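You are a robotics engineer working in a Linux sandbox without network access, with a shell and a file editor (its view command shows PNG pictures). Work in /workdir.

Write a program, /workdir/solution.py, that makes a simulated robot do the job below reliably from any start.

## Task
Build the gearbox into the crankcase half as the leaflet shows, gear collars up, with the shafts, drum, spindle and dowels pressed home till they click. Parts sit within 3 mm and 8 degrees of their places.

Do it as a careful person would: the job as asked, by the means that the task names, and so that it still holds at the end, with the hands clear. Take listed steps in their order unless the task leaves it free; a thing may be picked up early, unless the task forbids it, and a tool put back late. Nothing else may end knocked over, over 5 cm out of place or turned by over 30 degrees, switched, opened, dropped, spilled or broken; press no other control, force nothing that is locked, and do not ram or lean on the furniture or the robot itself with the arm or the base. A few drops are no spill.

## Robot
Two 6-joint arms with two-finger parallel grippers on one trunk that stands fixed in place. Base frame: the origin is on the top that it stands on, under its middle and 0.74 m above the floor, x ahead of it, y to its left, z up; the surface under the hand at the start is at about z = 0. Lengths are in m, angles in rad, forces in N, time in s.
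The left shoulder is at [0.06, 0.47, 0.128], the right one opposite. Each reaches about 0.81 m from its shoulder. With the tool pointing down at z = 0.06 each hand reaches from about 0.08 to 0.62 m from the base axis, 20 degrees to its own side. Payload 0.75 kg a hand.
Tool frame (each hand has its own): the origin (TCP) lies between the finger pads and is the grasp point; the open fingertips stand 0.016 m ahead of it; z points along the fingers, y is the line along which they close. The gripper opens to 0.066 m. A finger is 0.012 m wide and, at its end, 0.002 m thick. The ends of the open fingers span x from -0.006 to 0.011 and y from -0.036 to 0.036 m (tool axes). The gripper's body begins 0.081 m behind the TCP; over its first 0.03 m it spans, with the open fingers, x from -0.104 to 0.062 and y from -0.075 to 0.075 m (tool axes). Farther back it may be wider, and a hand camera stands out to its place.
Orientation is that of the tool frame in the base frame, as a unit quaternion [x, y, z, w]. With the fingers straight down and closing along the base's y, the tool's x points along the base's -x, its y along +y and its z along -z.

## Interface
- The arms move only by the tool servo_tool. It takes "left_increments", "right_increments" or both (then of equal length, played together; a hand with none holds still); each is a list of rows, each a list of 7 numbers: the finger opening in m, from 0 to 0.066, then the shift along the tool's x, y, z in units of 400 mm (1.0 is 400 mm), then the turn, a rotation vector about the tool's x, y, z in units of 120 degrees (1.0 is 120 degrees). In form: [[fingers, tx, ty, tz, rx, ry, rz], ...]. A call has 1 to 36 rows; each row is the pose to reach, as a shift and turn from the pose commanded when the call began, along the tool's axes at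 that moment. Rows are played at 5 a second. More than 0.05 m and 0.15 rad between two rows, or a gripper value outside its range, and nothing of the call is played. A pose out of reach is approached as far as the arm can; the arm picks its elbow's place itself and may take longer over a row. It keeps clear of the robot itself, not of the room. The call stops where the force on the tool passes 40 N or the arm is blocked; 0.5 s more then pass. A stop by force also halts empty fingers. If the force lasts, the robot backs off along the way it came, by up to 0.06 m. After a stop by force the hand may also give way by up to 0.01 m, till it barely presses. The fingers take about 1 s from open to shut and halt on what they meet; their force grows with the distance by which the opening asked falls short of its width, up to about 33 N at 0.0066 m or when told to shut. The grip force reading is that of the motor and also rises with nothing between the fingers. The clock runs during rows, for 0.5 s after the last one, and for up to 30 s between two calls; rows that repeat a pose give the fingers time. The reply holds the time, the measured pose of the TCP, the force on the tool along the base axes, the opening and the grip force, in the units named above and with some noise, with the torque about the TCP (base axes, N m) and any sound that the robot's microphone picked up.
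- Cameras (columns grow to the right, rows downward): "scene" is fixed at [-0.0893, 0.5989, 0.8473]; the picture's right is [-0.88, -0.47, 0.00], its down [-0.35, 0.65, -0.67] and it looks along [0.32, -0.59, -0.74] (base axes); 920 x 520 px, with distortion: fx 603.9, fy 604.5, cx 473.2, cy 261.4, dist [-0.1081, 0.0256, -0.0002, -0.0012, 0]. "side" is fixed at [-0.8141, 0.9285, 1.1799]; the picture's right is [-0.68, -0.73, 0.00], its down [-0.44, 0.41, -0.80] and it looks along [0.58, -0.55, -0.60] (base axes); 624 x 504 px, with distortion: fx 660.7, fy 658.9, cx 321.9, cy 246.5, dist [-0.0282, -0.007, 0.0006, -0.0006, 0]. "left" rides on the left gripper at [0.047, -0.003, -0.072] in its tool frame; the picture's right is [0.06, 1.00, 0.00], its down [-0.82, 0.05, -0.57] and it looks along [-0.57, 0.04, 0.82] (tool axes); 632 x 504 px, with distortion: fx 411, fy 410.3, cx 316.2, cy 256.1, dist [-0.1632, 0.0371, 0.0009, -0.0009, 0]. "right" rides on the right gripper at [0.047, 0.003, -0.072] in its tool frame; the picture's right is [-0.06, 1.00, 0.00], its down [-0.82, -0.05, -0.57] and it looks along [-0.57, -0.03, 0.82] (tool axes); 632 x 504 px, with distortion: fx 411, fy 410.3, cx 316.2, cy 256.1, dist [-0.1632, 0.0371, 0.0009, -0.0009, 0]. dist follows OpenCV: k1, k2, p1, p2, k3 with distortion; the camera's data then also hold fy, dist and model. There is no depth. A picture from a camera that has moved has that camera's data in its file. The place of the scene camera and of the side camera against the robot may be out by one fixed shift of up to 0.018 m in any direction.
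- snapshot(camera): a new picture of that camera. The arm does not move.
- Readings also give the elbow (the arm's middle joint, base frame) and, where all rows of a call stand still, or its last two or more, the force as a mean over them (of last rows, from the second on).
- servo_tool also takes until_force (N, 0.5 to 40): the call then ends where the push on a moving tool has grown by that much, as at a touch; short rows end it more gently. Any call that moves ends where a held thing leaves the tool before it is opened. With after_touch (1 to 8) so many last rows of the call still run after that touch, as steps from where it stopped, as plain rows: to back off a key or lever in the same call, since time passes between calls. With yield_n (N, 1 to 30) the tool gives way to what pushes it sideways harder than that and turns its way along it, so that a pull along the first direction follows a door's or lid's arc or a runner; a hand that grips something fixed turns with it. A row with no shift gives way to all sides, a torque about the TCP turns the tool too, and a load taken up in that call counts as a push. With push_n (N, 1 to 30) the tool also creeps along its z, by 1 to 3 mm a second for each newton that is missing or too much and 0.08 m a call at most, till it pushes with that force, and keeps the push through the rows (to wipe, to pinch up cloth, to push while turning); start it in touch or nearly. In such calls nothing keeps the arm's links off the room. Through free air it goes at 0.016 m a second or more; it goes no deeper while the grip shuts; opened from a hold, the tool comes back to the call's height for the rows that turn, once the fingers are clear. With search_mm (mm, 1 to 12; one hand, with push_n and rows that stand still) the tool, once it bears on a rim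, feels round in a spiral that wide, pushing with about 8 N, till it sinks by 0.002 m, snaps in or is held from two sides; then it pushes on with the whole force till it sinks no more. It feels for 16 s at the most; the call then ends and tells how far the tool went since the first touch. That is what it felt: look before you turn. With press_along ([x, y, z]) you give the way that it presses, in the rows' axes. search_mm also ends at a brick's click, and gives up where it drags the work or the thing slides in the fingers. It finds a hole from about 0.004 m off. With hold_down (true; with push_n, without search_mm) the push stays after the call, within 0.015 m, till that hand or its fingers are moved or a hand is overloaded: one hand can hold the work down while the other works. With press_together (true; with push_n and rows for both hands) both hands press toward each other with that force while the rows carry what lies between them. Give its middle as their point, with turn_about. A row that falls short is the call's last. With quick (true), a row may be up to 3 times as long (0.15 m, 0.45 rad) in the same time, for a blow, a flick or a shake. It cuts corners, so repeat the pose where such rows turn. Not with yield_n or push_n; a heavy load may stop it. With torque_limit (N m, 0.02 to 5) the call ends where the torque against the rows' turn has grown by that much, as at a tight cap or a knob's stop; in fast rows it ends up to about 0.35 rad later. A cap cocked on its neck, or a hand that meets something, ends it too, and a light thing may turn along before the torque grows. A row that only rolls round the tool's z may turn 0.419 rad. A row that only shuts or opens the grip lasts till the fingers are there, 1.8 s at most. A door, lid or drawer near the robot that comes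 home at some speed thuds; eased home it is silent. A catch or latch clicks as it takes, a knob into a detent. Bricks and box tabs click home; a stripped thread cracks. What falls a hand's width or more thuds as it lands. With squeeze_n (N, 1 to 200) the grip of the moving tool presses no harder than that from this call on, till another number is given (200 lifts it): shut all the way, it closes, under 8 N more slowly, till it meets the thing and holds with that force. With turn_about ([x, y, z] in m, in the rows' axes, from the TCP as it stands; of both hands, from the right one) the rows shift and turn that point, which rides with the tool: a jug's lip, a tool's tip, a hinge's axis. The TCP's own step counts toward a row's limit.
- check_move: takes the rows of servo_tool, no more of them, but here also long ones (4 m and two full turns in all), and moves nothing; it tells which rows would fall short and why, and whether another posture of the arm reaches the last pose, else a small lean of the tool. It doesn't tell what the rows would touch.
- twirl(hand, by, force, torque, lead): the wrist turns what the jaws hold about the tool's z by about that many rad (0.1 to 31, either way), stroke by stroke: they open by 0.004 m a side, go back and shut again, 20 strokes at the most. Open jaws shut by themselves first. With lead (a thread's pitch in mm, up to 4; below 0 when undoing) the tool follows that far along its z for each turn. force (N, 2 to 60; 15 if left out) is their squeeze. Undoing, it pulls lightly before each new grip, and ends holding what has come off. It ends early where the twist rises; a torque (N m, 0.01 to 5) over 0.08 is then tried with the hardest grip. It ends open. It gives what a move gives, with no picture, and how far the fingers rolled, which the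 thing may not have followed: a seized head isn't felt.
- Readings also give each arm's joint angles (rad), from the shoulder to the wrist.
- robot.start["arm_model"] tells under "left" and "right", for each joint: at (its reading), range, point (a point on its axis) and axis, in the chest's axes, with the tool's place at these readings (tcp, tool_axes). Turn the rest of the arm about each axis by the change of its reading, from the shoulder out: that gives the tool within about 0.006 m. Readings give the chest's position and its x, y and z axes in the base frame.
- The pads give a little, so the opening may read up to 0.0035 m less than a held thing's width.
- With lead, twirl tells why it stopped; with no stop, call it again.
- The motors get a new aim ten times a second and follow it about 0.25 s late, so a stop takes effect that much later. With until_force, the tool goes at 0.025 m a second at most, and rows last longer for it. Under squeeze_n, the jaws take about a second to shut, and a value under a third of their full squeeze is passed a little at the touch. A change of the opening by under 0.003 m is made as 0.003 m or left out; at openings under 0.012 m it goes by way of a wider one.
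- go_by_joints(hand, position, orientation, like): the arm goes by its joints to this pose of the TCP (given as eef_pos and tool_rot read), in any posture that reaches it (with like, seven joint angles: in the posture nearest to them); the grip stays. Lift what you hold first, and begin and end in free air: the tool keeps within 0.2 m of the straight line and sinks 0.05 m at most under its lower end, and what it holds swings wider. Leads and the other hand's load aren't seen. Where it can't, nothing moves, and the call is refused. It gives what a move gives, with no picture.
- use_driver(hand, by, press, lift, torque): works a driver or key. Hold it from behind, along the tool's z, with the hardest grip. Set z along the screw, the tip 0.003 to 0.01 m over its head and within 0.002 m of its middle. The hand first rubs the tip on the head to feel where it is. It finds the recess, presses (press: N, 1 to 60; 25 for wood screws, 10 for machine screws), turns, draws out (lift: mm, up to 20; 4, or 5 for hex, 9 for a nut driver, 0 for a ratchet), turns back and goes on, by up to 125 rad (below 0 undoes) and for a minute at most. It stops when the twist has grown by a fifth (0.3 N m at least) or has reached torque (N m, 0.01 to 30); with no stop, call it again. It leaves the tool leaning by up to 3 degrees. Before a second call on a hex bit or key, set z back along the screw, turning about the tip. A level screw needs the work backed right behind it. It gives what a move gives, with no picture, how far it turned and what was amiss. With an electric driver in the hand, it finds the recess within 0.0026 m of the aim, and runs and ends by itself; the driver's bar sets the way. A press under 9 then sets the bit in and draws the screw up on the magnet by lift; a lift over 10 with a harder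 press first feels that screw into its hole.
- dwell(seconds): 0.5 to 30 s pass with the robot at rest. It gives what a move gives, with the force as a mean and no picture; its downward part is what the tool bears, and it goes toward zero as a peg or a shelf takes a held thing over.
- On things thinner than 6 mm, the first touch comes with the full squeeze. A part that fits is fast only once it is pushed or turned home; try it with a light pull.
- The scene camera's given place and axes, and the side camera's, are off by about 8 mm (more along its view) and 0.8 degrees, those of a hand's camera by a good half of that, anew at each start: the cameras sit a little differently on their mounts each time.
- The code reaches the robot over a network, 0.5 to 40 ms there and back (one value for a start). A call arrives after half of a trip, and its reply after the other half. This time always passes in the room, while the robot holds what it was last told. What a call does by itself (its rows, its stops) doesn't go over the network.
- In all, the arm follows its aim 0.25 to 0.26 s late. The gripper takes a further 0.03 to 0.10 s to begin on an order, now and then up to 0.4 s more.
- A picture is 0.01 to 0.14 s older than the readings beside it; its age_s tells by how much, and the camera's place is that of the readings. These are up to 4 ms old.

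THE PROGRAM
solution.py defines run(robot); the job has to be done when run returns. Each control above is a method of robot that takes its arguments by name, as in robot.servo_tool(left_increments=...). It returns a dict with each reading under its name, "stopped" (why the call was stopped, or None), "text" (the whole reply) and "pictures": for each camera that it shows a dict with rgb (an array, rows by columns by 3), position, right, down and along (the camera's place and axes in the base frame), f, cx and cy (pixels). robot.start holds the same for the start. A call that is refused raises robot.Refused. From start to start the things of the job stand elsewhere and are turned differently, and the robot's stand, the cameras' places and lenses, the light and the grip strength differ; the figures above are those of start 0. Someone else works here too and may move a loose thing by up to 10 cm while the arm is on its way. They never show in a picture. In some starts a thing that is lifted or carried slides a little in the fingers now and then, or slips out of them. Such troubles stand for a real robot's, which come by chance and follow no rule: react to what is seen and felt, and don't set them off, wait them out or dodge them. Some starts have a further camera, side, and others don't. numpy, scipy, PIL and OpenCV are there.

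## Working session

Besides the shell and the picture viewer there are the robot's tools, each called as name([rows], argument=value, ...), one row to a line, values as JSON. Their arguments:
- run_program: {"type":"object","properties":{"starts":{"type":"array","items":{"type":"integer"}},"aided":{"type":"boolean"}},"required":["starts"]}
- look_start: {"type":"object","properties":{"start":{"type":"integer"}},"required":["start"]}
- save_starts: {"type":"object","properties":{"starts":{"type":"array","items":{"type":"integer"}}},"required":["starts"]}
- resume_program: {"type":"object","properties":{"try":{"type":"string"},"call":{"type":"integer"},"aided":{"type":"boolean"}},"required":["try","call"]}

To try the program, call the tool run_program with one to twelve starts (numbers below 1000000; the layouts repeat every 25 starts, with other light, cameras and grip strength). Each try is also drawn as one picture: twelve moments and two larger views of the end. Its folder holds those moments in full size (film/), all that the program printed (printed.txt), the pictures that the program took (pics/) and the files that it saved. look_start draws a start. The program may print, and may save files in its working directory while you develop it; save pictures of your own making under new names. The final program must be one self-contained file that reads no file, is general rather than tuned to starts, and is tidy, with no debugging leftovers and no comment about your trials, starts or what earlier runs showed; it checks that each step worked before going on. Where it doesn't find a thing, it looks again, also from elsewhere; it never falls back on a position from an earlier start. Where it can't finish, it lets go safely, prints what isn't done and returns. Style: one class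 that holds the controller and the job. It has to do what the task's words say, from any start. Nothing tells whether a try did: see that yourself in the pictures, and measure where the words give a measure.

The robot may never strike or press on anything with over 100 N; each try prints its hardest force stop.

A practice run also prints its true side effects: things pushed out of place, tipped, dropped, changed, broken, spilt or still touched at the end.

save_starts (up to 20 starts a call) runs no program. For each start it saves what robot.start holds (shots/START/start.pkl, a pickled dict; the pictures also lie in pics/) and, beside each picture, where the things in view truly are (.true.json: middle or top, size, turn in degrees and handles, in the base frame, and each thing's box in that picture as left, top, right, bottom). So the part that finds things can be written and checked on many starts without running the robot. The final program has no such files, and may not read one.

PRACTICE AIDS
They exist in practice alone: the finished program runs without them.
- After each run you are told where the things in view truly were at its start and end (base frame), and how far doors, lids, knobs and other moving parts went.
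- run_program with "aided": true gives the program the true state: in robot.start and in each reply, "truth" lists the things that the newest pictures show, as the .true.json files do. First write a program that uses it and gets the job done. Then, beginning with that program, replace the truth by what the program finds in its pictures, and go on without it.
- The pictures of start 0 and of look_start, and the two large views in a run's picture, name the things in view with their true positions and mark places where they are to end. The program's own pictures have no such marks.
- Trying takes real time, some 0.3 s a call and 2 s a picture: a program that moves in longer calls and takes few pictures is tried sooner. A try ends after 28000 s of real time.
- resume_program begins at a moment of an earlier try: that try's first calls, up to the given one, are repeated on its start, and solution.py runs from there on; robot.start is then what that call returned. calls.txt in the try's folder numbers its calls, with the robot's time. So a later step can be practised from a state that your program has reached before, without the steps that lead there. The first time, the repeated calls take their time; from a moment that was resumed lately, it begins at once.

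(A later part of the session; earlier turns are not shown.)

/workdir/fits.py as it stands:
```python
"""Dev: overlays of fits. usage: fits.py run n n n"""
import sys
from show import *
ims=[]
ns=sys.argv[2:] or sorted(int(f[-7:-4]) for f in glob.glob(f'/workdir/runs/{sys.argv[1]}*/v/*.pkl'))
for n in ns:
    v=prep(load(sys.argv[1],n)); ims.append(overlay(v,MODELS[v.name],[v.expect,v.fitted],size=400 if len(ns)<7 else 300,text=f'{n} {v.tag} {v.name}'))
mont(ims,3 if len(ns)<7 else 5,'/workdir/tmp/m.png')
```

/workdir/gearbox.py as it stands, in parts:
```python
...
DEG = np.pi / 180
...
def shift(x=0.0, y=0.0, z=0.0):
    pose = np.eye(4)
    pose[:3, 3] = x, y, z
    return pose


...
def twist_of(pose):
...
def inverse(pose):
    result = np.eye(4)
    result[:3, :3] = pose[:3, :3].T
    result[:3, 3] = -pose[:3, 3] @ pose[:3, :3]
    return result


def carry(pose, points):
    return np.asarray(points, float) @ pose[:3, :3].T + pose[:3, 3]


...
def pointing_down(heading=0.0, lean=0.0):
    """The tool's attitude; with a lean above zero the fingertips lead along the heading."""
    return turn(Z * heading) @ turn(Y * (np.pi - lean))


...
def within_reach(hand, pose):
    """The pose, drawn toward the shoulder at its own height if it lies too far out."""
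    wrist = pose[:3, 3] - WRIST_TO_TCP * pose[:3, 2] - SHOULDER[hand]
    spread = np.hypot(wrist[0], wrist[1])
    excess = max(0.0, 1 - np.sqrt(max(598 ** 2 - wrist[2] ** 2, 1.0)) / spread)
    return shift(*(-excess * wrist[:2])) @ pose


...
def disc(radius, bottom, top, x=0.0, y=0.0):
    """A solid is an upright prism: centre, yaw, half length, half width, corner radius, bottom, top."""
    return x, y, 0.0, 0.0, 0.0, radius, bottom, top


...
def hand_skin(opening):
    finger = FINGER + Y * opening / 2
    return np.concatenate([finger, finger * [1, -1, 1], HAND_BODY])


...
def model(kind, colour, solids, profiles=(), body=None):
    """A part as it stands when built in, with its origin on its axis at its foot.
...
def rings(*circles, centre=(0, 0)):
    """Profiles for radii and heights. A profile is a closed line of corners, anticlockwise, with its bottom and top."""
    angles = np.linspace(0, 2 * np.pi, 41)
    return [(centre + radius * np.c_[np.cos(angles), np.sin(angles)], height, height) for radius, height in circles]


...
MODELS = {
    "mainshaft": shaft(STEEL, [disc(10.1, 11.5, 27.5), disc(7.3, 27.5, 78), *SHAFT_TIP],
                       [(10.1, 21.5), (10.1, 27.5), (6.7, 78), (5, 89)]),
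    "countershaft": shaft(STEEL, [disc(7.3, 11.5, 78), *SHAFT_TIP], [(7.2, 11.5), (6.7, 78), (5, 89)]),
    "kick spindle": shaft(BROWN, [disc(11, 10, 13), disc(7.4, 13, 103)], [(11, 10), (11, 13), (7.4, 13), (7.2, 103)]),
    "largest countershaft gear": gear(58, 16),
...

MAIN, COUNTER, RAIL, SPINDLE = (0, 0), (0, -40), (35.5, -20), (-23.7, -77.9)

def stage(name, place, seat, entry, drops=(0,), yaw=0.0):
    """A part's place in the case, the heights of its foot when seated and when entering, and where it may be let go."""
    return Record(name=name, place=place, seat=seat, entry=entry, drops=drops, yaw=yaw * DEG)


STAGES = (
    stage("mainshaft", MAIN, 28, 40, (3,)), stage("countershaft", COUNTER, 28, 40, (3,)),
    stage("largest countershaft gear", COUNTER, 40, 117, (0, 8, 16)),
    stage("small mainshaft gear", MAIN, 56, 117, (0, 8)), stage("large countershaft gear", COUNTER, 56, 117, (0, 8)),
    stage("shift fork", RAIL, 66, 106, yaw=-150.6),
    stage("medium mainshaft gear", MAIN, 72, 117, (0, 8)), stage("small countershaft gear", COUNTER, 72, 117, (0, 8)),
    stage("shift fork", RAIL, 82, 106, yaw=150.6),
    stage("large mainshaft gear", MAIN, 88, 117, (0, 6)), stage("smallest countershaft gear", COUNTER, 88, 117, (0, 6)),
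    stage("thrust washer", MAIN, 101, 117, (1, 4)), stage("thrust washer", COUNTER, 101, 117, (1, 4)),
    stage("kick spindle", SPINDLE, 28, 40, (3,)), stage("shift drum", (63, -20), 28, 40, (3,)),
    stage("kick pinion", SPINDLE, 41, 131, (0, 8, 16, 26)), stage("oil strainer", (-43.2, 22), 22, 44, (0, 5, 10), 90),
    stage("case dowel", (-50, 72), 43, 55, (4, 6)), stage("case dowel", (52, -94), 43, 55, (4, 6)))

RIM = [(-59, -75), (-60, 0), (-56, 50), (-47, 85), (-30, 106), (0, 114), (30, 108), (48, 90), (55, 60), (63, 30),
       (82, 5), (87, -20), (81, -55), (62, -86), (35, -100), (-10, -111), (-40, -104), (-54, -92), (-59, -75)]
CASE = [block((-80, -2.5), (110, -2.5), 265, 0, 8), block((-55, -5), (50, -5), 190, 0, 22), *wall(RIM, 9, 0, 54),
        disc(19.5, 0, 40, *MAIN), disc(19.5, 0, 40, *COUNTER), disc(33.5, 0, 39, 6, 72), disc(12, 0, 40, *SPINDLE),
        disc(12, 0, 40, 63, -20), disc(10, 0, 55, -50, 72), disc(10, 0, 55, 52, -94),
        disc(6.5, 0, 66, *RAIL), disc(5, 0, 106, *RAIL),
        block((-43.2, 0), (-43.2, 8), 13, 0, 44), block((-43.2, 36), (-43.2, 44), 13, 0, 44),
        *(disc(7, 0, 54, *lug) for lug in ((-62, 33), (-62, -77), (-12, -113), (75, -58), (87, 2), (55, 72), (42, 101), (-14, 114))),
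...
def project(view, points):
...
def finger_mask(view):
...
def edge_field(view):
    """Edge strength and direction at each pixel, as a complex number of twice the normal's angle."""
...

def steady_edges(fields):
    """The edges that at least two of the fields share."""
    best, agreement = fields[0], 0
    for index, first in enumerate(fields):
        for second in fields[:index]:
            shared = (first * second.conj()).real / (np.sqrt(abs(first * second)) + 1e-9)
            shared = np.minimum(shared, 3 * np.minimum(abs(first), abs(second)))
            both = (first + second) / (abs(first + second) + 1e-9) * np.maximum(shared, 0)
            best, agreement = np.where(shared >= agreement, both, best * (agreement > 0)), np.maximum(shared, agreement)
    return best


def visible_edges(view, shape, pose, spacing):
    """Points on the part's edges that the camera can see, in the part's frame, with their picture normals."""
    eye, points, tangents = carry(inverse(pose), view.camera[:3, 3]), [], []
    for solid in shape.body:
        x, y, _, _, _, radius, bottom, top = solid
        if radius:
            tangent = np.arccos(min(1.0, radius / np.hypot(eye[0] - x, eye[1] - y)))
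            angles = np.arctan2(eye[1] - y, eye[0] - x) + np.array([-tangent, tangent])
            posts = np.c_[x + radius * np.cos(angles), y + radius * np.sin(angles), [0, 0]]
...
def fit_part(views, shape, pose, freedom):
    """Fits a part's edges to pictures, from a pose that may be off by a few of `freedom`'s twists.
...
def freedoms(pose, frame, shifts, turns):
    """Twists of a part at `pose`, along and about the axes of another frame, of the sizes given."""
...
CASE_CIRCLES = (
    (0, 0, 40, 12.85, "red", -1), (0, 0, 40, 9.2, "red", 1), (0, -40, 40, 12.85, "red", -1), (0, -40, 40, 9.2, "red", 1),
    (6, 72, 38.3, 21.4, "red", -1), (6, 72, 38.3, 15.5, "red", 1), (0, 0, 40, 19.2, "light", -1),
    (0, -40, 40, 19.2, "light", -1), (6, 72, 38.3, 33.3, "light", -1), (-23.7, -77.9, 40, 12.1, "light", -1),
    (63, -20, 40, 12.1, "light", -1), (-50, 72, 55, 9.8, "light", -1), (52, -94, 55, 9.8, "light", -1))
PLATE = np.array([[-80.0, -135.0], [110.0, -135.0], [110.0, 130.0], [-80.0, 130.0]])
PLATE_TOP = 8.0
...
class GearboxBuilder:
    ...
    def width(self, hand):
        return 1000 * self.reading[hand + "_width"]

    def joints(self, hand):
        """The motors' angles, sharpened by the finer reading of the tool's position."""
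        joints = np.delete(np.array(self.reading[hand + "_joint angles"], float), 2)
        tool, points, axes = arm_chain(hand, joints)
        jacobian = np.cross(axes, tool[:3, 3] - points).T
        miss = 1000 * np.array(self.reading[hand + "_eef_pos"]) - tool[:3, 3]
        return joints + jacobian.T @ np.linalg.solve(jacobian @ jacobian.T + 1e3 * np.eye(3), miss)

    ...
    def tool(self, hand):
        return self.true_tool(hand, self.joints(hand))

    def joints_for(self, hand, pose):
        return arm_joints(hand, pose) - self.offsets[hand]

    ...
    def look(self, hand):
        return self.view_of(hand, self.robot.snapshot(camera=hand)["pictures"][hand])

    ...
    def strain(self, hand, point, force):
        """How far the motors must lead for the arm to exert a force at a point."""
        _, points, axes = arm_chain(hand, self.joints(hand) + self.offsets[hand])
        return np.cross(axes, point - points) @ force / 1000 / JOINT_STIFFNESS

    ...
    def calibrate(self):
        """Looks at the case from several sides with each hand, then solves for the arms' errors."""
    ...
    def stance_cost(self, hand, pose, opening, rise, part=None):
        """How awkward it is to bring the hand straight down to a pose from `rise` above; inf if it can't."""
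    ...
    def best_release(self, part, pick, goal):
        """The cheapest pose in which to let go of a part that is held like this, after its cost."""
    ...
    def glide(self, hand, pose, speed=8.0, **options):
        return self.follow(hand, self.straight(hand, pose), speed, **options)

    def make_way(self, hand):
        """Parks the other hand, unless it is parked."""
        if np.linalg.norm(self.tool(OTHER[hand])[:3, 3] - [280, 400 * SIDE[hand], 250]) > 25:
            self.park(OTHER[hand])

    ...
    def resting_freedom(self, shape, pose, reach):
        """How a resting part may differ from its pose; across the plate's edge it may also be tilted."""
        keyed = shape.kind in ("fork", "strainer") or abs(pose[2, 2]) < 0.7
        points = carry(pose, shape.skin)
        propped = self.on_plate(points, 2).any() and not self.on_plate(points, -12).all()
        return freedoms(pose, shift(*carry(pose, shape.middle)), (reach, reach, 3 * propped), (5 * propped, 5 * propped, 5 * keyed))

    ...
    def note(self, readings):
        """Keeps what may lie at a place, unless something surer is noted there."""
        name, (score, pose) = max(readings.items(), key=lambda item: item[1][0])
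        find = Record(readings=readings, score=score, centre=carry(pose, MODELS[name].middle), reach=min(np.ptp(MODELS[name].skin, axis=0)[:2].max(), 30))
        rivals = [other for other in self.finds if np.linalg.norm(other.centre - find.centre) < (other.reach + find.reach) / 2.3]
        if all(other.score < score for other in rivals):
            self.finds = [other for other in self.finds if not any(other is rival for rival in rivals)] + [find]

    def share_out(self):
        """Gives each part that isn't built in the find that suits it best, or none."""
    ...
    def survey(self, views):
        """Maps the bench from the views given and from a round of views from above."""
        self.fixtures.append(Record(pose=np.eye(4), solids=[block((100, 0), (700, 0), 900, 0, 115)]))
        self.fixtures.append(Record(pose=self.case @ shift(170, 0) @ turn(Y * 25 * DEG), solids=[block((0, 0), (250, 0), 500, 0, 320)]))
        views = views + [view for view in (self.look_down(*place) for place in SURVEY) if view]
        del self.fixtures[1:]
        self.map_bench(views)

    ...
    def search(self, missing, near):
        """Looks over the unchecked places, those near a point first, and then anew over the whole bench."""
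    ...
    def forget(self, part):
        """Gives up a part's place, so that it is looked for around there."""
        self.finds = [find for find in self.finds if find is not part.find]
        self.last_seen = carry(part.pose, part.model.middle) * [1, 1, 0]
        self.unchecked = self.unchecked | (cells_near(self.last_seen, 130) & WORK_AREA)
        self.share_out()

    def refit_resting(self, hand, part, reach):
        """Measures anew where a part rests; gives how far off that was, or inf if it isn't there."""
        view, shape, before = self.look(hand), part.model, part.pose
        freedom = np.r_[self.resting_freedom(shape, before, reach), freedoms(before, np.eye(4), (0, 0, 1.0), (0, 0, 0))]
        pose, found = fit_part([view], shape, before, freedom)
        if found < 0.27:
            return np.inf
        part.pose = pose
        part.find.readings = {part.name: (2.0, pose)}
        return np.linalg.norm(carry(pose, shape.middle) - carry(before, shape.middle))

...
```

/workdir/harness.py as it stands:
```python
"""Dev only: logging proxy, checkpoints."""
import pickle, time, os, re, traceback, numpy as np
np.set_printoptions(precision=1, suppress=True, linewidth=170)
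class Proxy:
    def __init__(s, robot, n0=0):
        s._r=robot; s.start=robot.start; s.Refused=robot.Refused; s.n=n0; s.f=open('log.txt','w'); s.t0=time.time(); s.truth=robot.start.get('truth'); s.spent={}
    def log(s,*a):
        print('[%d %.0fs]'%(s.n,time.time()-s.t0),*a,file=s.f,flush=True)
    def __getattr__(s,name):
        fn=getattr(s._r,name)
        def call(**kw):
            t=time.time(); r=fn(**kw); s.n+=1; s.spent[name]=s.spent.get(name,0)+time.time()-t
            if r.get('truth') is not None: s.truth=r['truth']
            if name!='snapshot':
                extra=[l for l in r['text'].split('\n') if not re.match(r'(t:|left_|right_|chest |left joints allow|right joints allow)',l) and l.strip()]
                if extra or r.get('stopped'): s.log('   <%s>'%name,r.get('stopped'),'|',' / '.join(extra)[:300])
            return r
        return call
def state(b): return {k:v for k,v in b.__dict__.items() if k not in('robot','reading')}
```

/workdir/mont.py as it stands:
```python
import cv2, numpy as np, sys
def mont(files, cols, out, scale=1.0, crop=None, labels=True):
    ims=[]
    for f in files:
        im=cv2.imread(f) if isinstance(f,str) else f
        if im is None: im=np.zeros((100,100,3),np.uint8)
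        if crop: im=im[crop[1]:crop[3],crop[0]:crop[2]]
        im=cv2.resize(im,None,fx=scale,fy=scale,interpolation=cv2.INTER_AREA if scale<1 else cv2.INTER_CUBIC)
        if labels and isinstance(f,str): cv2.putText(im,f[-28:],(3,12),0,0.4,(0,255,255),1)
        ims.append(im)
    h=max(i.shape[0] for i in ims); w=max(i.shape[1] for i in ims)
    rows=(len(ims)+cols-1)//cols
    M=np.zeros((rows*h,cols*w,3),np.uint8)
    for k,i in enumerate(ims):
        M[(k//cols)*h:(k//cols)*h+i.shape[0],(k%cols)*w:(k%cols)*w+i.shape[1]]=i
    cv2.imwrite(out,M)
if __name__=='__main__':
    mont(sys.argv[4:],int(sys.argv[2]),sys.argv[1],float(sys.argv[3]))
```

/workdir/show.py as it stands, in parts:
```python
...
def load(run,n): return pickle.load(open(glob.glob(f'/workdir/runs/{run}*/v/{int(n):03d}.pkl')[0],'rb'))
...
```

```bash
cd /workdir; python3 - <<'E'
s=open('gearbox.py').read()
a=s.index('def steady_edges'); b=s.index('def visible_edges'); s=s[:a]+s[b:]
s=s.replace('(0, -40), (35.5, -20), (-23.7, -77.9)','(0, -40), (35.7, -20), (-23.7, -77.8)')
a=s.index('STAGES = ('); b=s.index('RIM = [')
s=s[:a]+'''STAGES = (
    stage("mainshaft", MAIN, 28.5, 40, (0, 3)), stage("countershaft", COUNTER, 28.5, 40, (0, 3)),
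    stage("largest countershaft gear", COUNTER, 40, 117.5, (0, 8, 16)),
    stage("small mainshaft gear", MAIN, 56, 117.5, (0, 8)), stage("large countershaft gear", COUNTER, 56, 117.5, (0, 8)),
    stage("shift fork", RAIL, 66, 106.5, yaw=-150.7),
    stage("medium mainshaft gear", MAIN, 72, 117.5, (0, 8)), stage("small countershaft gear", COUNTER, 72, 117.5, (0, 8)),
    stage("shift fork", RAIL, 82, 106.5, yaw=150.7),
    stage("large mainshaft gear", MAIN, 88, 117.5, (0, 6)), stage("smallest countershaft gear", COUNTER, 88, 117.5, (0, 6)),
    stage("thrust washer", MAIN, 101, 117.5, (1, 4)), stage("thrust washer", COUNTER, 101, 117.5, (1, 4)),
    stage("kick spindle", SPINDLE, 28.5, 40, (0, 3)), stage("shift drum", DRUM, 28.5, 40, (0, 3)),
    stage("kick pinion", SPINDLE, 41.5, 131.5, (0, 8, 16, 26)), stage("oil strainer", (-43.2, 22), 22, 44, (0, 5, 10), 90),
    stage("case dowel", DOWELS[0], 43, 55, (0, 3, 6)), stage("case dowel", DOWELS[1], 43, 55, (0, 3, 6)))
PRESSED = ("shaft", "drum", "dowel")

'''+s[b:]
s=s.replace('''MAIN, COUNTER, RAIL, SPINDLE = (0, 0), (0, -40), (35.7, -20), (-23.7, -77.8)
''','''MAIN, COUNTER, RAIL, SPINDLE, DRUM = (0, 0), (0, -40), (35.7, -20), (-23.7, -77.8), (63, -20)
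DOWELS = (-50, 72), (52, -94)
''')
s=s.replace('''        disc(12, 0, 40, 63, -20), disc(10, 0, 55, -50, 72), disc(10, 0, 55, 52, -94),
        disc(6.5, 0, 66, *RAIL), disc(5, 0, 106, *RAIL),''','''        disc(12, 0, 40, *DRUM), *(disc(10, 0, 55, *place) for place in DOWELS), disc(7, 0, 66, *RAIL), disc(5, 0, 106.5, *RAIL),''')
s=s.replace('''PLATE = np.array''','''CASE_RINGS = [*(ring for x, y, z, radius, _, _ in CASE_CIRCLES for ring in rings((radius, z), centre=(x, y))),
              *(ring for place in (MAIN, COUNTER, SPINDLE, DRUM) for ring in rings((5.8, 39.7), centre=place)),
              *(ring for place in DOWELS for ring in rings((4.8, 54.6), centre=place)), *rings((5, 106.4), centre=RAIL)]
PLATE = np.array''')
a=s.index('    def refit_resting'); 
s=s[:a]+'''    def refit_resting(self, view, part, reach):
        """Measures anew where a part rests; gives how far off that was, or inf if it isn't there."""
        shape, before = part.model, part.pose
        freedom = np.r_[self.resting_freedom(shape, before, reach), freedoms(before, np.eye(4), (0, 0, 1.0), (0, 0, 0))]
        pose, found = fit_part([view], shape, before, freedom)
        if found < 0.27:
            return np.inf
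        part.pose = pose
        part.find.readings = {part.name: (2.0, pose)}
        return np.linalg.norm(carry(pose, shape.middle) - carry(before, shape.middle))

    def holding(self):
        return self.held is not None and self.width(self.held.hand) > self.held.width - 3.5

    def refit_held(self, view, part):
        """Measures anew how a part sits in the fingers, and looks farther afield if it has slid."""
        pose, pads, fits = view.tool @ inverse(part.grip), view.tool @ shift(z=10), []
        for slack in (1, 4):
            fits.append(fit_part([view], part.model, pose, freedoms(pose, pads, (1.2 * slack, 0.4, 1.2 * slack), (0.5, 3 * slack, 0.5))))
            if fits[0][1] > 0.8 * part.clarity:
                break
        pose, part.clarity = max(fits[0], (fits[-1][0], 0.85 * fits[-1][1]), key=lambda fit: fit[1])
        if part.clarity > 0.22:
            part.grip = inverse(pose) @ view.tool
        return part.clarity > 0.22

    def drift(self, view, place):
        """How far a place in the case lies, by this picture, from where the calibration has it."""
        assembly = Record(body=[solid for solid in CASE if solid[5] > 0 and solid[7] != 54], profiles=list(CASE_RINGS))
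        for part in self.parts:
            if part.built:
                x, y, z = carry(inverse(self.case), part.pose[:3, 3])
                assembly.body += [disc(radius, bottom + z, top + z, x, y) for *_, radius, bottom, top in part.solids if radius]
                assembly.profiles += [(line + (x, y), top + z, top + z) for line, bottom, top in part.model.profiles if bottom == top]
        hidden = finger_mask(view).astype(np.uint8)
        for points in self.held.model.corners if self.held else ():
            hull = project(view, carry(view.tool @ inverse(self.held.grip), points * [1.15, 1.15, 1]))
            cv2.fillConvexPoly(hidden, cv2.convexHull(hull.astype(np.int32)), 1)
        view = Record(**{**vars(view), "edges": np.where(hidden, 0, edge_field(view)), "hidden": hidden > 0})
        pose, found = fit_part([view], assembly, self.case, freedoms(self.case, shift(*place), (1.0, 1.0, 0.6), (0.12, 0.12, 0.15)))
        return (carry(pose @ inverse(self.case), place) - place) * (found > 0.25)

    def pick(self, part, plan):
        """Takes a part and lifts it clear; tells whether it is in the fingers."""
        hand, pads, part.pose = plan.hand, Z * 10, plan.pose
        self.make_way(hand)
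        self.opening[hand] = max(plan.opening, 50)
        self.travel(hand, shift(z=42) @ part.pose @ plan.grip)
        there = self.refit_resting(self.look(hand), part, 3.5) < np.inf
        if there:
            self.glide(hand, shift(z=17) @ part.pose @ plan.grip)
            there = self.refit_resting(self.look(hand), part, 1.5) < 4
        if there:
            self.opening[hand] = plan.opening
            there = not self.close_in(hand, pads, carry(part.pose @ plan.grip, pads), 0.7, 1.2)
        if there:
            self.set_fingers(hand, 0)
            there = -4 < self.width(hand) - plan.width < 2
        if not there:
            self.set_fingers(hand, plan.opening)
            self.glide(hand, shift(z=40) @ self.tool(hand))
            self.forget(part)
            return False
        part.hand, part.grip, part.width, part.clarity = hand, inverse(part.pose) @ self.tool(hand), self.width(hand), 0.5
        self.held, self.finds = part, [find for find in self.finds if find is not part.find]
        self.glide(hand, shift(z=25) @ self.tool(hand), 6)
        self.refit_held(self.look(hand), part)
        return self.holding()

    def let_go(self, part, pose):
        """Opens the fingers on a part that is to end at this pose, and draws them off it."""
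        hand = part.hand
        self.set_fingers(hand, min(66, part.width + 8))
        part.pose, self.held = pose, None
        self.glide(hand, shift(z=22) @ self.tool(hand))

    def rise(self, hand, height):
        """Raises the fingertips to a height, if they are below it."""
        lowest = carry(self.tool(hand), hand_skin(self.width(hand)))[:, 2].min()
        if lowest < height - 2:
            self.glide(hand, within_reach(hand, shift(z=height - lowest) @ self.tool(hand)), 16)

    def lay_down(self, part, plan):
        """Sets the held part down on the bench."""
        hand, goal = plan.hand, plan.goal
        _, release = self.best_release(part, plan, goal)
        self.travel(hand, shift(z=25) @ release @ part.grip)
        self.refit_held(self.look(hand), part)
        self.glide(hand, shift(z=8) @ release @ part.grip, 5)
        self.slide(hand, carry(inverse(part.grip), part.model.middle), carry(release, part.model.middle), touching=True)
        self.let_go(part, shift(z=-goal.drops[0]) @ release)
        self.rise(hand, 45)
        self.note({part.name: (2.0, part.pose)})
        self.share_out()

    def insert(self, part, plan):
        """Brings the held part over its place and lowers it in; gives the pose it is to end in, or None."""
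        hand, goal = plan.hand, plan.goal
        _, release = self.best_release(part, plan, goal)
        hover = shift(z=goal.entry + 3 - release[2, 3]) @ release
        self.travel(hand, shift(z=32) @ hover @ part.grip)
        self.refit_held(self.look(hand), part)
        for offset in ((0, 0), (0, 0), (1.5, 0), (-1.5, 0), (0, 1.5), (0, -1.5)):
            self.glide(hand, shift(z=12) @ hover @ part.grip, 5)
            view = self.look(hand)
            self.refit_held(view, part)
            if not self.holding():
                return None
            drift = self.drift(view, hover[:3, 3])
            foot, place = inverse(part.grip)[:3, 3], hover[:3, 3] + drift + [*offset, 0]
            self.close_in(hand, foot, place)
            self.slide(hand, foot, place - Z * 4)
            end = release[2, 3] + drift[2]
            for depth in (goal.entry - 8, goal.entry - 16, end):
                place[2] = max(depth, end)
                self.slide(hand, foot, place, 4, touching=True)
                height = carry(self.tool(hand), foot)[2]
                if height < end + 2.5 or part.model.kind in PRESSED and height < goal.entry - 4:
                    part.drop = release[2, 3] - goal.pose[2, 3]
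                    return shift(z=-part.drop) @ release
                if height > place[2] + 5:
                    break
            self.glide(hand, shift(z=goal.entry + 22 - height) @ self.tool(hand), 6)
        return None

    def bear_down(self, hand, point):
        """Presses down with a point of the tool, harder and harder, until there is a click; tells whether there was."""
        start, clicked = self.tool(hand), False
        for force in (7, 14, 20, 25, 30):
            travel = carry(self.tool(hand), point) - carry(start, point)
            if clicked or self.reading["stopped"] or np.hypot(travel[0], travel[1]) > 4 or travel[2] < -10:
                break
            rest = self.joints_for(hand, shift(z=travel[2]) @ start)
            self.play(hand, [rest] * 2, hold=2, touching=True, push=self.strain(hand, carry(start, point), -Z * force))
            clicked = "heard" in self.reading["text"]
        self.play(hand, [self.joints(hand)], touching=True)
        return clicked

    def press_home(self, hand, part):
        """Presses on a part's top with the shut fingertips until it clicks; tells whether it did."""
        top, tip = carry(part.pose, Z * (part.model.height + 1)), np.array([2.5, 0, 16])
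        stances = [shift(*top) @ pointing_down(heading * DEG, lean * DEG) @ shift(*-tip)
                   for lean in (0, 8, -8, 15, -15) for heading in range(0, 360, 15)]
        stance = min(stances, key=lambda pose: self.stance_cost(hand, pose, 0, 30, part))
        self.rise(hand, top[2] + 20)
        self.opening[hand] = 0
        self.travel(hand, shift(z=18) @ stance)
        top += self.drift(self.look(hand), top)
        self.close_in(hand, tip, top + Z * 7, 0.8)
        self.slide(hand, tip, top - Z, touching=True)
        clicked = self.bear_down(hand, tip)
        self.glide(hand, shift(z=30) @ self.tool(hand))
        return clicked

    def seated(self, view, part):
        """Whether a picture shows the part at its place."""
        pose = shift(*self.drift(view, part.pose[:3, 3])) @ part.pose
        fitted, found = fit_part([view], part.model, pose, freedoms(pose, pose, (0.3, 0.3, 4), (0.5, 0.5, 4 * (part.model.kind == "fork"))))
        return found > 0.22 and abs(fitted[2, 3] - pose[2, 3]) < 2.5

    # ------------------------------------------------------------ the job

    def build_in(self, stage, part):
        """Does one stage of the leaflet; tells whether it is done."""
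        for _ in range(5):
            if not self.search(lambda: part.pose is None, self.last_seen):
                return False
            plan = self.plan_stage(part, stage)
            if plan.cost == np.inf:
                return False
            hand = plan.hand
            if not self.pick(part, plan):
                if self.held:
                    return False
                continue
            if plan.goal.entry is None:
                self.lay_down(part, plan)
                continue
            pose = self.insert(part, plan)
            if pose is None:
                return False
            home = part.model.kind not in PRESSED or part.drop < 1 and self.bear_down(hand, inverse(part.grip)[:3, 3])
            self.let_go(part, pose)
            self.seated(self.look(hand), part)
            part.built = True
            home = home or self.press_home(hand, part)
            self.rise(hand, 138)
            return home
        return False
'''
open('gearbox.py','w').write(s)
E
cat > exp.py <<'E'
from gearbox import *
from harness import *
import gearbox
def hl(T):
    h=np.arctan2(-T[0,1],T[1,1]); return round(h/DEG),round(np.arctan2(T[0,2]*np.cos(h)+T[1,2]*np.sin(h),-T[2,2])/DEG)
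FIT=[]; _fit=gearbox.fit_part
def _f(*a,**k):
    r=_fit(*a,**k); FIT.append((a[2],*r)); del FIT[:-3]; return r
gearbox.fit_part=_f
class Exp(GearboxBuilder):
    def log(s,*a): s.robot.log(*a)
    def keep(s,view,tag,part,before,after,extra=''):
        v=Record(**{k:x for k,x in vars(view).items() if k not in('channels','edges','hidden','tints')}); v.tag=tag; v.n=s.robot.n; v.name=part.name; v.expect=before; v.fitted=after
        v.rgb=cv2.imencode('.jpg',v.rgb,[1,97])[1]
        c=carry(after,part.model.middle); d=twist_of(inverse(view.tool)@after@inverse(before)@view.tool); msg=''
        ts=[t for t in s.robot.truth or [] if t['name']==part.name]
        if ts:
            t=min(ts,key=lambda t:np.linalg.norm(1000*np.array(t['centre'])-c)); msg='truth-fit %s tilt %s yaw %.0f'%(1000*np.array(t['centre'])-c,t['tilt'],t['yaw'])
        s.log('  ',tag,'moved',after[:3,3]-before[:3,3],'rot',d[3:]/DEG,'tilt %.1f'%(np.arccos(after[2,2].clip(-1,1))/DEG),'found %.2f'%FIT[-1][2],msg,extra)
        os.makedirs('v',exist_ok=True); pickle.dump(v,open('v/%03d.pkl'%v.n,'wb'))
    def refit_resting(s,v,p,*a):
        b=p.pose; r=super().refit_resting(v,p,*a); s.keep(v,'rest',p,b,p.pose,'MISSING'*int(r==np.inf)); return r
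    def refit_held(s,v,p):
        g=p.grip; r=super().refit_held(v,p); s.keep(v,'held',p,v.tool@inverse(g),v.tool@inverse(p.grip),'w %.1f'%v.width); return r
    def seated(s,v,p):
        r=super().seated(v,p); s.keep(v,'seat',p,*FIT[-1][:2],'OK' if r else 'NOT SEATED'); return r
    def drift(s,v,p):
        r=super().drift(v,p); s.log('   drift',r,'%.2f'%FIT[-1][2]); return r
    def plan_stage(s,part,stage):
        t=time.time(); p=super().plan_stage(part,stage)
        s.log('plan',part.name,carry(part.pose,part.model.middle),'cost %.1f'%p.cost,*([p.hand,hl(p.pose@p.grip),'to',p.goal.pose[:3,3]] if p.cost<np.inf else []),'%.0fs'%(time.time()-t)); return p
    def look_down(s,x,y,*a):
        v=super().look_down(x,y,*a)
        if a:
            s.log('look_down',x,y,*a,v and v.hand,'missing',[p.name for p in s.parts if p.pose is None])
            if v:
                os.makedirs('v',exist_ok=True); w=Record(**{k:x for k,x in vars(v).items() if k!='channels'},tag='search',n=s.robot.n); w.rgb=cv2.imencode('.jpg',v.rgb,[1,97])[1]; pickle.dump(w,open('v/%03d.pkl'%w.n,'wb'))
        return v
    def map_bench(s,views):
        pickle.dump(([Record(**{k:x for k,x in vars(v).items() if k!='channels'}) for v in views],s.case,s.offsets,s.mount),open('survey.pkl','wb')); super().map_bench(views)
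    trail=None
    def close_in(s,h,pt,place,*a,**k):
        s.trail=[]; r=super().close_in(h,pt,place,*a,**k); e=carry(s.tool(h),pt)-place
        s.log('   close_in',len(s.trail),'->',e); s.trail=None; return r
    def slide(s,h,pt,place,*a,**k):
        if s.trail is not None: s.trail.append(np.hypot(*(carry(s.tool(h),pt)-place)[:2]))
        r=super().slide(h,pt,place,*a,**k)
        if s.trail is None: s.log('   slide to z %.1f'%place[2],'miss',carry(s.tool(h),pt)-place,'F',np.round(s.reading[h+'_wrist_force']))
        return r
    def bear_down(s,h,pt):
        s.pt=pt; return super().bear_down(h,pt)
    def play(s,h,path,**k):
        r=super().play(h,path,**k)
        if 'push' in k: s.log('   push',carry(inverse(s.case)@s.tool(h),s.pt),'F',np.round(s.reading.get(h+'_mean force',s.reading[h+'_wrist_force'])))
        return r
    def set_fingers(s,h,o,**k):
        T=s.tool(h); super().set_fingers(h,o,**k); s.log('   fingers %.0f -> %.1f'%(o,s.width(h)),'tool moved',s.tool(h)[:3,3]-T[:3,3])
def checkpoint(b,k):
    pickle.dump((k,b.robot.n,state(b)),open('ck%02d.pkl'%k,'wb')); b.log('== checkpoint',k)
def boot(robot,cls,ck=None):
    if ck:
        k,n,st=pickle.load(open('/workdir/runs/'+ck,'rb')); b=cls(Proxy(robot,n)); b.__dict__.update(st)
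        for p in b.parts: p.model=MODELS[p.name]; p.solids=p.model.solids
        return b,k
    return cls(Proxy(robot)),None

def main(robot,ck=None,last=99,cls=Exp,skip=False):
    b,k=boot(robot,cls,ck)
    try:
        if k is None:
            b.survey(b.calibrate()); b.log('case',b.case[:3,3])
            b.search(lambda: any(p.pose is None for p in b.parts),b.case[:3,3]*[1,1,0]); k=0; checkpoint(b,0)
        for k in range(k,min(last,len(STAGES))):
            if not b.build_in(STAGES[k],b.parts[k]): b.log('FAILED',k,STAGES[k].name); print('FAILED',k,STAGES[k].name); break
            checkpoint(b,k+1)
    except Exception:
        b.log(traceback.format_exc()); print(traceback.format_exc()[-600:])
E
sed -i "s/^def load(run,n):.*/def load(run,n):\n    v=pickle.load(open(glob.glob(f'\/workdir\/runs\/{run}*\/v\/{int(n):03d}.pkl')[0],'rb'))\n    if v.rgb.ndim<3: v.rgb=cv2.imdecode(v.rgb,1)\n    return v/" show.py
cat > solution.py <<'E'
import sys; sys.path.insert(0,'/workdir')
from exp import *
def run(robot): main(robot,'023_start7/ck00.pkl')
E
df -h /workdir | tail -1; du -sh runs; python3 -c "import exp"
```

```text
/dev/vda        252G  3.1G   79G   4% /
1.2G	runs
```

resume_program(try="023_start7", call=113, aided=true)

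```text
start 7: the program ran to its end; ended at 1051 s after 479 calls; force stops 0; side effects: none; picture: runs/024_start7/film.png
truly, at the start (base frame, m): largest countershaft gear middle [0.228, -0.274, 0.008], turned -101.0 degrees; large countershaft gear middle [0.328, -0.31, 0.008], turned -46.0 degrees; small countershaft gear middle [0.211, -0.154, 0.008], turned -91.0 degrees; smallest countershaft gear middle [0.349, -0.214, 0.007], turned 118.0 degrees; small mainshaft gear middle [0.349, 0.237, 0.008], turned 74.0 degrees; medium mainshaft gear middle [0.595, 0.254, 0.008], turned 15.0 degrees; large mainshaft gear middle [0.262, 0.139, 0.007], turned -82.0 degrees; kick pinion middle [0.319, 0.343, 0.005], turned -36.0 degrees; shift fork middle [0.075, 0.166, 0.008], turned 20.0 degrees; shift fork middle [0.516, -0.056, 0.008], turned 15.0 degrees; thrust washer middle [0.47, -0.249, 0.025], turned -59.0 degrees; thrust washer middle [0.498, -0.297, 0.025], turned -59.0 degrees; oil strainer middle [0.463, -0.328, 0.033], turned -59.0 degrees; mainshaft middle [0.468, 0.335, 0.051], turned -100.0 degrees; countershaft middle [0.46, 0.286, 0.051], turned -100.0 degrees; shift drum middle [0.285, 0.26, 0.015], turned 55.0 degrees
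truly, at the end (base frame, m): largest countershaft gear middle [0.375, -0.04, 0.048], turned 140.0 degrees; large countershaft gear middle [0.375, -0.04, 0.064], turned 125.0 degrees; small countershaft gear middle [0.375, -0.04, 0.08], turned 159.0 degrees; smallest countershaft gear middle [0.375, -0.04, 0.095], turned -102.0 degrees; small mainshaft gear middle [0.375, 0.0, 0.064], turned -173.0 degrees; medium mainshaft gear middle [0.375, 0.0, 0.08], turned -3.0 degrees; large mainshaft gear middle [0.375, 0.0, 0.095], turned 28.0 degrees; kick pinion middle [0.319, 0.343, 0.005], turned -36.0 degrees; shift fork middle [0.394, -0.029, 0.074], turned -151.0 degrees; shift fork middle [0.394, -0.011, 0.09], turned 151.0 degrees; thrust washer middle [0.375, -0.04, 0.102], turned 141.0 degrees; thrust washer middle [0.375, 0.0, 0.102], turned 141.0 degrees; oil strainer middle [0.463, -0.328, 0.033], turned -59.0 degrees; mainshaft middle [0.375, 0.0, 0.073], turned 121.0 degrees; countershaft middle [0.375, -0.04, 0.073], turned 69.0 degrees; shift drum middle [0.285, 0.26, 0.015], turned 55.0 degrees
g = self.robot.servo_tool(**{hand + "_increments": rows + rows[-1:] * hold}, **options)
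                   ~~~~~~~~~~~~~~~~~~~~~^^^^^^^^^^^^^^^^^^^^^^^^^^^^^^^^^^^^^^^^^^^^^^^^^^^^^^^^^^^^^^
  File "/workdir/harness.py", line 12, in call
    t=time.time(); r=fn(**kw); s.n+=1; s.spent[name]=s.spent.get(name,0)+time.time()-t
                     ~~^^^^^^
           ~~~~~~~~~~~~^^
Refused: the rows must be a list of 1 to 36 entries
```

```bash
cd /workdir; cut -c1-150 runs/024_start7/log.txt | grep -v "close_in\|checkpoint\| rest \|fingers [1-9]" | sed 's/  */ /g' | awk 'NR<34 || /plan|seat|heard|slide to z [0-9][0-9]\./ || /File|line/' | head -130
```

```text
[113 0s] plan mainshaft [471.4 333.2 50. ] cost 1.8 left (80, 20) to [377.4 -1.5 28.4] 0s
[125 9s] fingers 0 -> 14.1 tool moved [ 0. -0.4 0. ]
[127 10s] held moved [0. 0.6 0. ] rot [-0.7 -0.3 0.2] tilt 1.2 found 0.56 truth-fit [-3.4 2.4 0.2] tilt 1 yaw -100 w 14.1
[129 14s] held moved [-0.3 0.5 -0.3] rot [-0.1 1. 0. ] tilt 0.7 found 0.45 truth-fit [-3. 2.5 0.1] tilt 0 yaw 120 w 14.1
[131 16s] held moved [-0.1 0.1 -0.2] rot [ 0.1 0.5 -0. ] tilt 0.9 found 0.46 truth-fit [-3.5 2.2 1.1] tilt 1 yaw 120 w 14.1
[131 17s] drift [0.1 0. 0. ] 0.62
[135 21s] slide to z 39.0 miss [ 0.6 -0.8 0.5] F [ 2. -0. 4.]
[136 22s] slide to z 32.0 miss [-1. -1.1 -0.4] F [ 1. -1. 1.]
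[137 23s] push [-1.1 -0.6 29.2] F [ 1. -1. 5.]
[138 23s] push [-0.9 -1. 29. ] F [-1. 2. 19.]
[139 24s] push [-1. -0.7 26.1] F [-1. 2. 23.]
[140 25s] <servo_tool> None | heard: snap
[140 25s] push [-1.4 0.3 19.9] F [ 3. -4. 25.]
[144 28s] drift [0.2 0.1 0.1] 0.43
[144 28s] seat moved [-0.1 -0.2 -0. ] rot [-0. -0.2 0. ] tilt 0.2 found 0.60 truth-fit [-2.4 1.5 0.4] tilt 0 yaw 121 OK
[145 29s] plan countershaft [462.5 284.3 50. ] cost 4.4 left (110, 20) to [377.3 -41.5 28.4] 0s
[159 39s] fingers 0 -> 13.8 tool moved [ 0.3 -0.3 -0.2]
[161 40s] held moved [-0. 0.3 -0.3] rot [-0.5 0.5 0.1] tilt 0.8 found 0.57 truth-fit [-3.9 2.5 0. ] tilt 1 yaw -99 w 13.8
[164 45s] held moved [-0. -0.1 0. ] rot [-0. -0.1 -0. ] tilt 0.5 found 0.61 truth-fit [-2.1 0.9 0.5] tilt 1 yaw 70 w 13.8
[166 47s] held moved [-0.1 0.1 -0. ] rot [ 0.1 0.1 -0. ] tilt 0.6 found 0.54 truth-fit [-2.5 1.3 0.3] tilt 1 yaw 70 w 13.8
[166 47s] drift [0.1 0.4 0.3] 0.54
[170 51s] slide to z 39.3 miss [0.9 0.4 1.2] F [ 3. -4. 2.]
[171 52s] slide to z 32.0 miss [ 2. -3. 8.4] F [ 4. -5. 10.]
[174 54s] held moved [-0.4 2.1 0.2] rot [ 0.1 2.7 -0. ] tilt 2.6 found 0.53 truth-fit [-2.3 1.5 0.6] tilt 2 yaw 70 w 13.8
[174 54s] drift [-0.2 0.2 0.3] 0.54
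[181 57s] slide to z 39.3 miss [-0.5 0.2 -0.3] F [ 3. -6. 0.]
[182 57s] slide to z 32.0 miss [-0.8 -0.6 -0. ] F [ 0. -2. 0.]
[183 58s] push [ -1.5 -40.3 29.6] F [ 4. -5. 8.]
[184 59s] <servo_tool> None | heard: snap
[184 59s] push [ -1.1 -39.7 28.5] F [-3. 4. 18.]
[188 62s] drift [-0.2 0.2 0.2] 0.49
[188 62s] seat moved [-0.1 -0.1 -0.2] rot [ 0.1 -0. -0.1] tilt 0.1 found 0.60 truth-fit [-2. 1.3 0.5] tilt 0 yaw 69 OK
[189 64s] plan largest countershaft gear [ 229.9 -276. 8. ] cost 2.0 right (-160, 20) to [377.3 -41.5 39.9] 1s
[213 87s] slide to z 40.0 miss [ 0.1 -1. 1.1] F [1. 0. 2.]
[216 89s] seat moved [0. 0.2 0.6] rot [-0.1 -0.1 0. ] tilt 0.1 found 0.54 truth-fit [-2.1 1.8 -1. ] tilt 0 yaw 140 OK
[217 91s] plan small mainshaft gear [351.9 234.8 8. ] cost 2.5 left (180, 20) to [377.4 -1.5 55.9] 1s
[239 111s] slide to z 56.4 miss [-0.2 -2.3 3.3] F [ 1. -2. 4.]
[250 121s] slide to z 56.4 miss [-0.5 -2.4 4.2] F [ 0. -2. 3.]
[261 131s] slide to z 56.4 miss [-1.9 -2.1 2.1] F [-0. -2. 2.]
[264 134s] seat moved [0.1 0.2 0.3] rot [ 0. -0.3 -0. ] tilt 0.3 found 0.33 truth-fit [-2.8 1. -0.3] tilt 0 yaw -173 OK
[265 136s] plan large countershaft gear [ 329.6 -311. 8. ] cost 2.2 right (-100, 20) to [377.3 -41.5 55.9] 1s
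[293 169s] slide to z 56.4 miss [ 0.3 -0.4 0.1] F [-1. -0. 5.]
[296 172s] seat moved [-0.4 0.2 0.6] rot [-0. -0.2 0. ] tilt 0.2 found 0.53 truth-fit [-1.7 1.6 -0.7] tilt 0 yaw 125 OK
[297 175s] plan shift fork [ 79.4 164. 8. ] cost 11.9 left (-170, 40) to [149.9 -37.3 0. ] 1s
[319 197s] plan shift fork [160. -20. 8.] cost 8.3 right (-150, 10) to [413. -21.6 65.9] 0s
[340 224s] slide to z 98.5 miss [ 1.2 -0. 7.7] F [ 9. 10. 5.]
[347 231s] slide to z 98.5 miss [ 0.5 -1.1 1.2] F [10. 11. 2.]
[348 232s] slide to z 90.5 miss [ 0.9 -0.7 3.7] F [7. 9. 3.]
[349 233s] slide to z 66.4 miss [ 0.7 -0.8 0.9] F [7. 8. 0.]
[352 236s] seat moved [0.2 0. 0. ] rot [-0. -0.2 -0.6] tilt 0.2 found 0.42 truth-fit [-1.7 2.6 -0. ] tilt 0 yaw -151 OK
[353 238s] plan medium mainshaft gear [598.1 251.2 8. ] cost 3.0 left (120, -20) to [377.4 -1.5 71.9] 1s
[376 264s] slide to z 72.4 miss [0.2 0.2 1.1] F [ 0. -0. 3.]
[379 266s] seat moved [ 0.2 -0.1 -0.1] rot [-0.2 -0.1 -0.1] tilt 0.2 found 0.35 truth-fit [-2.5 1.7 -0.1] tilt 0 yaw -3 OK
[380 269s] plan small countershaft gear [ 213. -155. 8.] cost 2.5 right (180, 10) to [377.3 -41.5 71.9] 2s
[403 295s] slide to z 72.5 miss [ 0.2 -0.2 -0.2] F [ 2. -0. 6.]
[406 298s] seat moved [-0.2 -0.1 0.5] rot [ 0.1 -0.4 -0. ] tilt 0.4 found 0.52 truth-fit [-2. 1.7 -0.6] tilt 0 yaw 159 OK
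[407 300s] plan shift fork [518.7 -57.9 8. ] cost 9.7 right (-10, 10) to [413. -21.6 81.9] 0s
[430 322s] slide to z 98.5 miss [-0.1 0.1 4.2] F [ 5. 7. -0.]
[431 323s] slide to z 90.5 miss [0.1 0.4 2.1] F [12. 14. 2.]
[432 324s] slide to z 82.3 miss [-0.1 0.2 2.4] F [12. 14. 2.]
[435 327s] seat moved [0.1 0.1 0.2] rot [-0.1 -0.4 -0.2] tilt 0.4 found 0.47 truth-fit [-1.5 0.9 -0.5] tilt 0 yaw 151 OK
[436 330s] plan large mainshaft gear [265.6 137.8 6. ] cost 2.8 left (180, 20) to [377.4 -1.5 87.9] 2s
[466 363s] slide to z 88.1 miss [-0.5 -1.9 3.1] F [ 1. -4. 3.]
[479 379s] slide to z 88.2 miss [-0.2 -1.8 2. ] F [ 1. -4. 2.]
[482 383s] seat moved [ 0.4 -0.5 -0.1] rot [ 0.2 0.6 -0.1] tilt 0.6 found 0.52 truth-fit [-2.9 1.8 1. ] tilt 0 yaw 28 OK
[483 385s] plan smallest countershaft gear [ 350.1 -215.5 6. ] cost 2.8 right (-70, 10) to [377.3 -41.5 87.9] 2s
[509 412s] slide to z 88.5 miss [ 0.3 -0.2 1.8] F [2. 2. 2.]
[512 416s] seat moved [ 0. -0.2 0.5] rot [ 0.1 -0.5 0. ] tilt 0.5 found 0.52 truth-fit [-1.9 2.1 0.1] tilt 0 yaw -102 OK
[513 419s] plan thrust washer [ 500.3 -298.1 25. ] cost 5.9 right (-110, 20) to [377.4 -1.5 100.9] 2s
[537 449s] seat moved [-0. 0. -0.] rot [-0.1 -0. 0. ] tilt 0.1 found 0.45 truth-fit [-2.1 1.3 -0.4] tilt 0 yaw 141 OK
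[538 453s] plan thrust washer [ 471.7 -250.1 25. ] cost 5.3 right (70, -10) to [377.3 -41.5 100.9] 3s
[562 478s] seat moved [0.1 0.6 4.6] rot [ 0. -0.3 0. ] tilt 0.3 found 0.67 truth-fit [-2.6 1. -4.9] tilt 0 yaw 141 NOT SEATED
[563 480s] plan kick spindle [444.1 175.6 58. ] cost 11.1 left (10, 40) to [353.5 -79.2 28.4] 1s
[584 500s] slide to z 39.2 miss [-0.1 -1.2 1.6] F [ 1. -3. 0.]
[585 501s] slide to z 32.0 miss [ 0.6 -1.3 0.7] F [ 2. -4. 2.]
[588 505s] seat moved [ 0.1 0.2 -0.6] rot [-0.1 0.5 0.1] tilt 0.5 found 0.60 OK
 File "/workdir/exp.py", line 74, in main
 File "/workdir/gearbox.py", line 1481, in build_in
 File "/workdir/gearbox.py", line 1444, in press_home
 File "/workdir/exp.py", line 47, in slide
 File "/workdir/gearbox.py", line 834, in slide
 File "/workdir/gearbox.py", line 798, in send
 File "/workdir/harness.py", line 12, in call
```

```bash
cd /workdir; cut -c1-150 runs/024_start7/log.txt | sed 's/  */ /g' | awk '/plan thrust washer . 471/{p=1} p' | grep -v "File\|\^" | head -42; python3 fits.py 024_start7 537 562 588 335 352 264
```

```text
[538 453s] plan thrust washer [ 471.7 -250.1 25. ] cost 5.3 right (70, -10) to [377.3 -41.5 100.9] 3s
[540 456s] rest moved [-0.3 -0.6 -0. ] rot [-0. 0. 0.] tilt 0.0 found 0.90 truth-fit [-1.3 1.7 0. ] tilt 0 yaw -59 
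[542 457s] rest moved [ 0.1 -0.3 -0.1] rot [-0. -0. -0.] tilt 0.0 found 0.85 truth-fit [-1.4 2. 0.1] tilt 0 yaw -59 
[546 458s] close_in 4 -> [-0.2 0. -0.7]
[547 459s] fingers 0 -> 24.6 tool moved [ 0.2 -0. -0. ]
[549 461s] held moved [ 0.3 0.2 -1. ] rot [ 0. -1.7 -0. ] tilt 1.9 found 0.82 truth-fit [-1.9 2.1 1.3] tilt 1 yaw -59 w 24.6
[552 467s] held moved [-0.1 0.2 0.1] rot [-0. -0.8 -0. ] tilt 0.8 found 0.60 truth-fit [-2. 1.5 1. ] tilt 1 yaw 140 w 24.6
[554 469s] held moved [-0. -0.1 -0. ] rot [-0.1 -0.3 -0. ] tilt 0.4 found 0.67 truth-fit [-2.2 1.9 0.6] tilt 2 yaw 140 w 24.6
[554 470s] drift [-0. 0.1 -0.1] 0.45
[556 472s] close_in 2 -> [ 0.2 -0.1 1.9]
[557 473s] slide to z 116.4 miss [0.9 1. 3.3] F [4. 4. 1.]
[558 474s] slide to z 109.5 miss [-0.4 -0.8 0.6] F [4. 4. 2.]
[559 475s] slide to z 104.8 miss [-0.8 -1.4 -2. ] F [0. 1. 1.]
[560 476s] fingers 33 -> 32.6 tool moved [-0.1 0.4 -0. ]
[562 478s] drift [ 0.2 -0.1 0.3] 0.43
[562 478s] seat moved [0.1 0.6 4.6] rot [ 0. -0.3 0. ] tilt 0.3 found 0.67 truth-fit [-2.6 1. -4.9] tilt 0 yaw 141 NOT SEATED
[563 479s] == checkpoint 13
[563 480s] plan kick spindle [444.1 175.6 58. ] cost 11.1 left (10, 40) to [353.5 -79.2 28.4] 1s
[566 484s] rest moved [ 0.4 0.3 -1.3] rot [-0. 0. 0.] tilt 0.0 found 0.69 
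[568 486s] rest moved [-1.3 -0.3 0.4] rot [0. 0. 0.] tilt 0.0 found 0.58 
[572 488s] close_in 4 -> [ 0.3 -0.2 0.9]
[573 489s] fingers 0 -> 14.1 tool moved [ 0.2 0.1 -0.8]
[575 490s] held moved [ 1.2 -0.3 0.1] rot [-0.1 -1.4 -0.1] tilt 1.0 found 0.47 w 14.1
[577 493s] held moved [-0.2 -0.1 -0. ] rot [ 0. 0.2 -0. ] tilt 0.5 found 0.47 w 14.1
[579 495s] held moved [-0. -0. -0.] rot [ 0. -0. -0.] tilt 0.1 found 0.47 w 14.1
[579 497s] drift [-1. -0. 0.2] 0.47
[583 500s] close_in 4 -> [ 0.4 -0.2 -1.1]
[584 500s] slide to z 39.2 miss [-0.1 -1.2 1.6] F [ 1. -3. 0.]
[585 501s] slide to z 32.0 miss [ 0.6 -1.3 0.7] F [ 2. -4. 2.]
[586 502s] fingers 22 -> 22.1 tool moved [ 0.1 1. -0.3]
[588 505s] drift [-1. 0.3 0. ] 0.41
[588 505s] seat moved [ 0.1 0.2 -0.6] rot [-0.1 0.5 0.1] tilt 0.5 found 0.60 OK
[591 509s] drift [-0.3 -0.1 -0.2] 0.57
[591 510s] Traceback (most recent call last):
 if not b.build_in(STAGES[k],b.parts[k]): b.log('FAILED',k,STAGES[k].name); print('FAILED',k,STAGES[k].name); break
 home = home or self.press_home(hand, part)
 self.close_in(hand, tip, top + Z * 7, 0.8)
 s.trail=[]; r=super().close_in(h,pt,place,*a,**k); e=carry(s.tool(h),pt)-place
 stopped = self.slide(hand, point, place + Z * max(0.0, 0.5 * miss[2] - 0.5), 5)
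 r=super().slide(h,pt,place,*a,**k)
 return self.send(hand, poses, way, **options)
 self.reading = self.robot.servo_tool(**{hand + "_increments": rows + rows[-1:] * hold}, **options)Traceback (most recent call last):
  File "/workdir/fits.py", line 7, in <module>
    v=prep(load(sys.argv[1],n)); ims.append(overlay(v,MODELS[v.name],[v.expect,v.fitted],size=400 if len(ns)<7 else 300,text=f'{n} {v.tag} {v.name}'))
           ~~~~^^^^^^^^^^^^^^^
  File "/workdir/show.py", line 6, in load
    v=pickle.load(open(glob.glob(f'/workdir/runs/{run}*/v/{int(n):03d}.pkl')[0],'rb'))
                       ~~~~~~~~~~~~~~~~~~~~~~~~~~~~~~~~~~~~~~~~~~~~~~~~~~~~~^^^
IndexError: list index out of range
```

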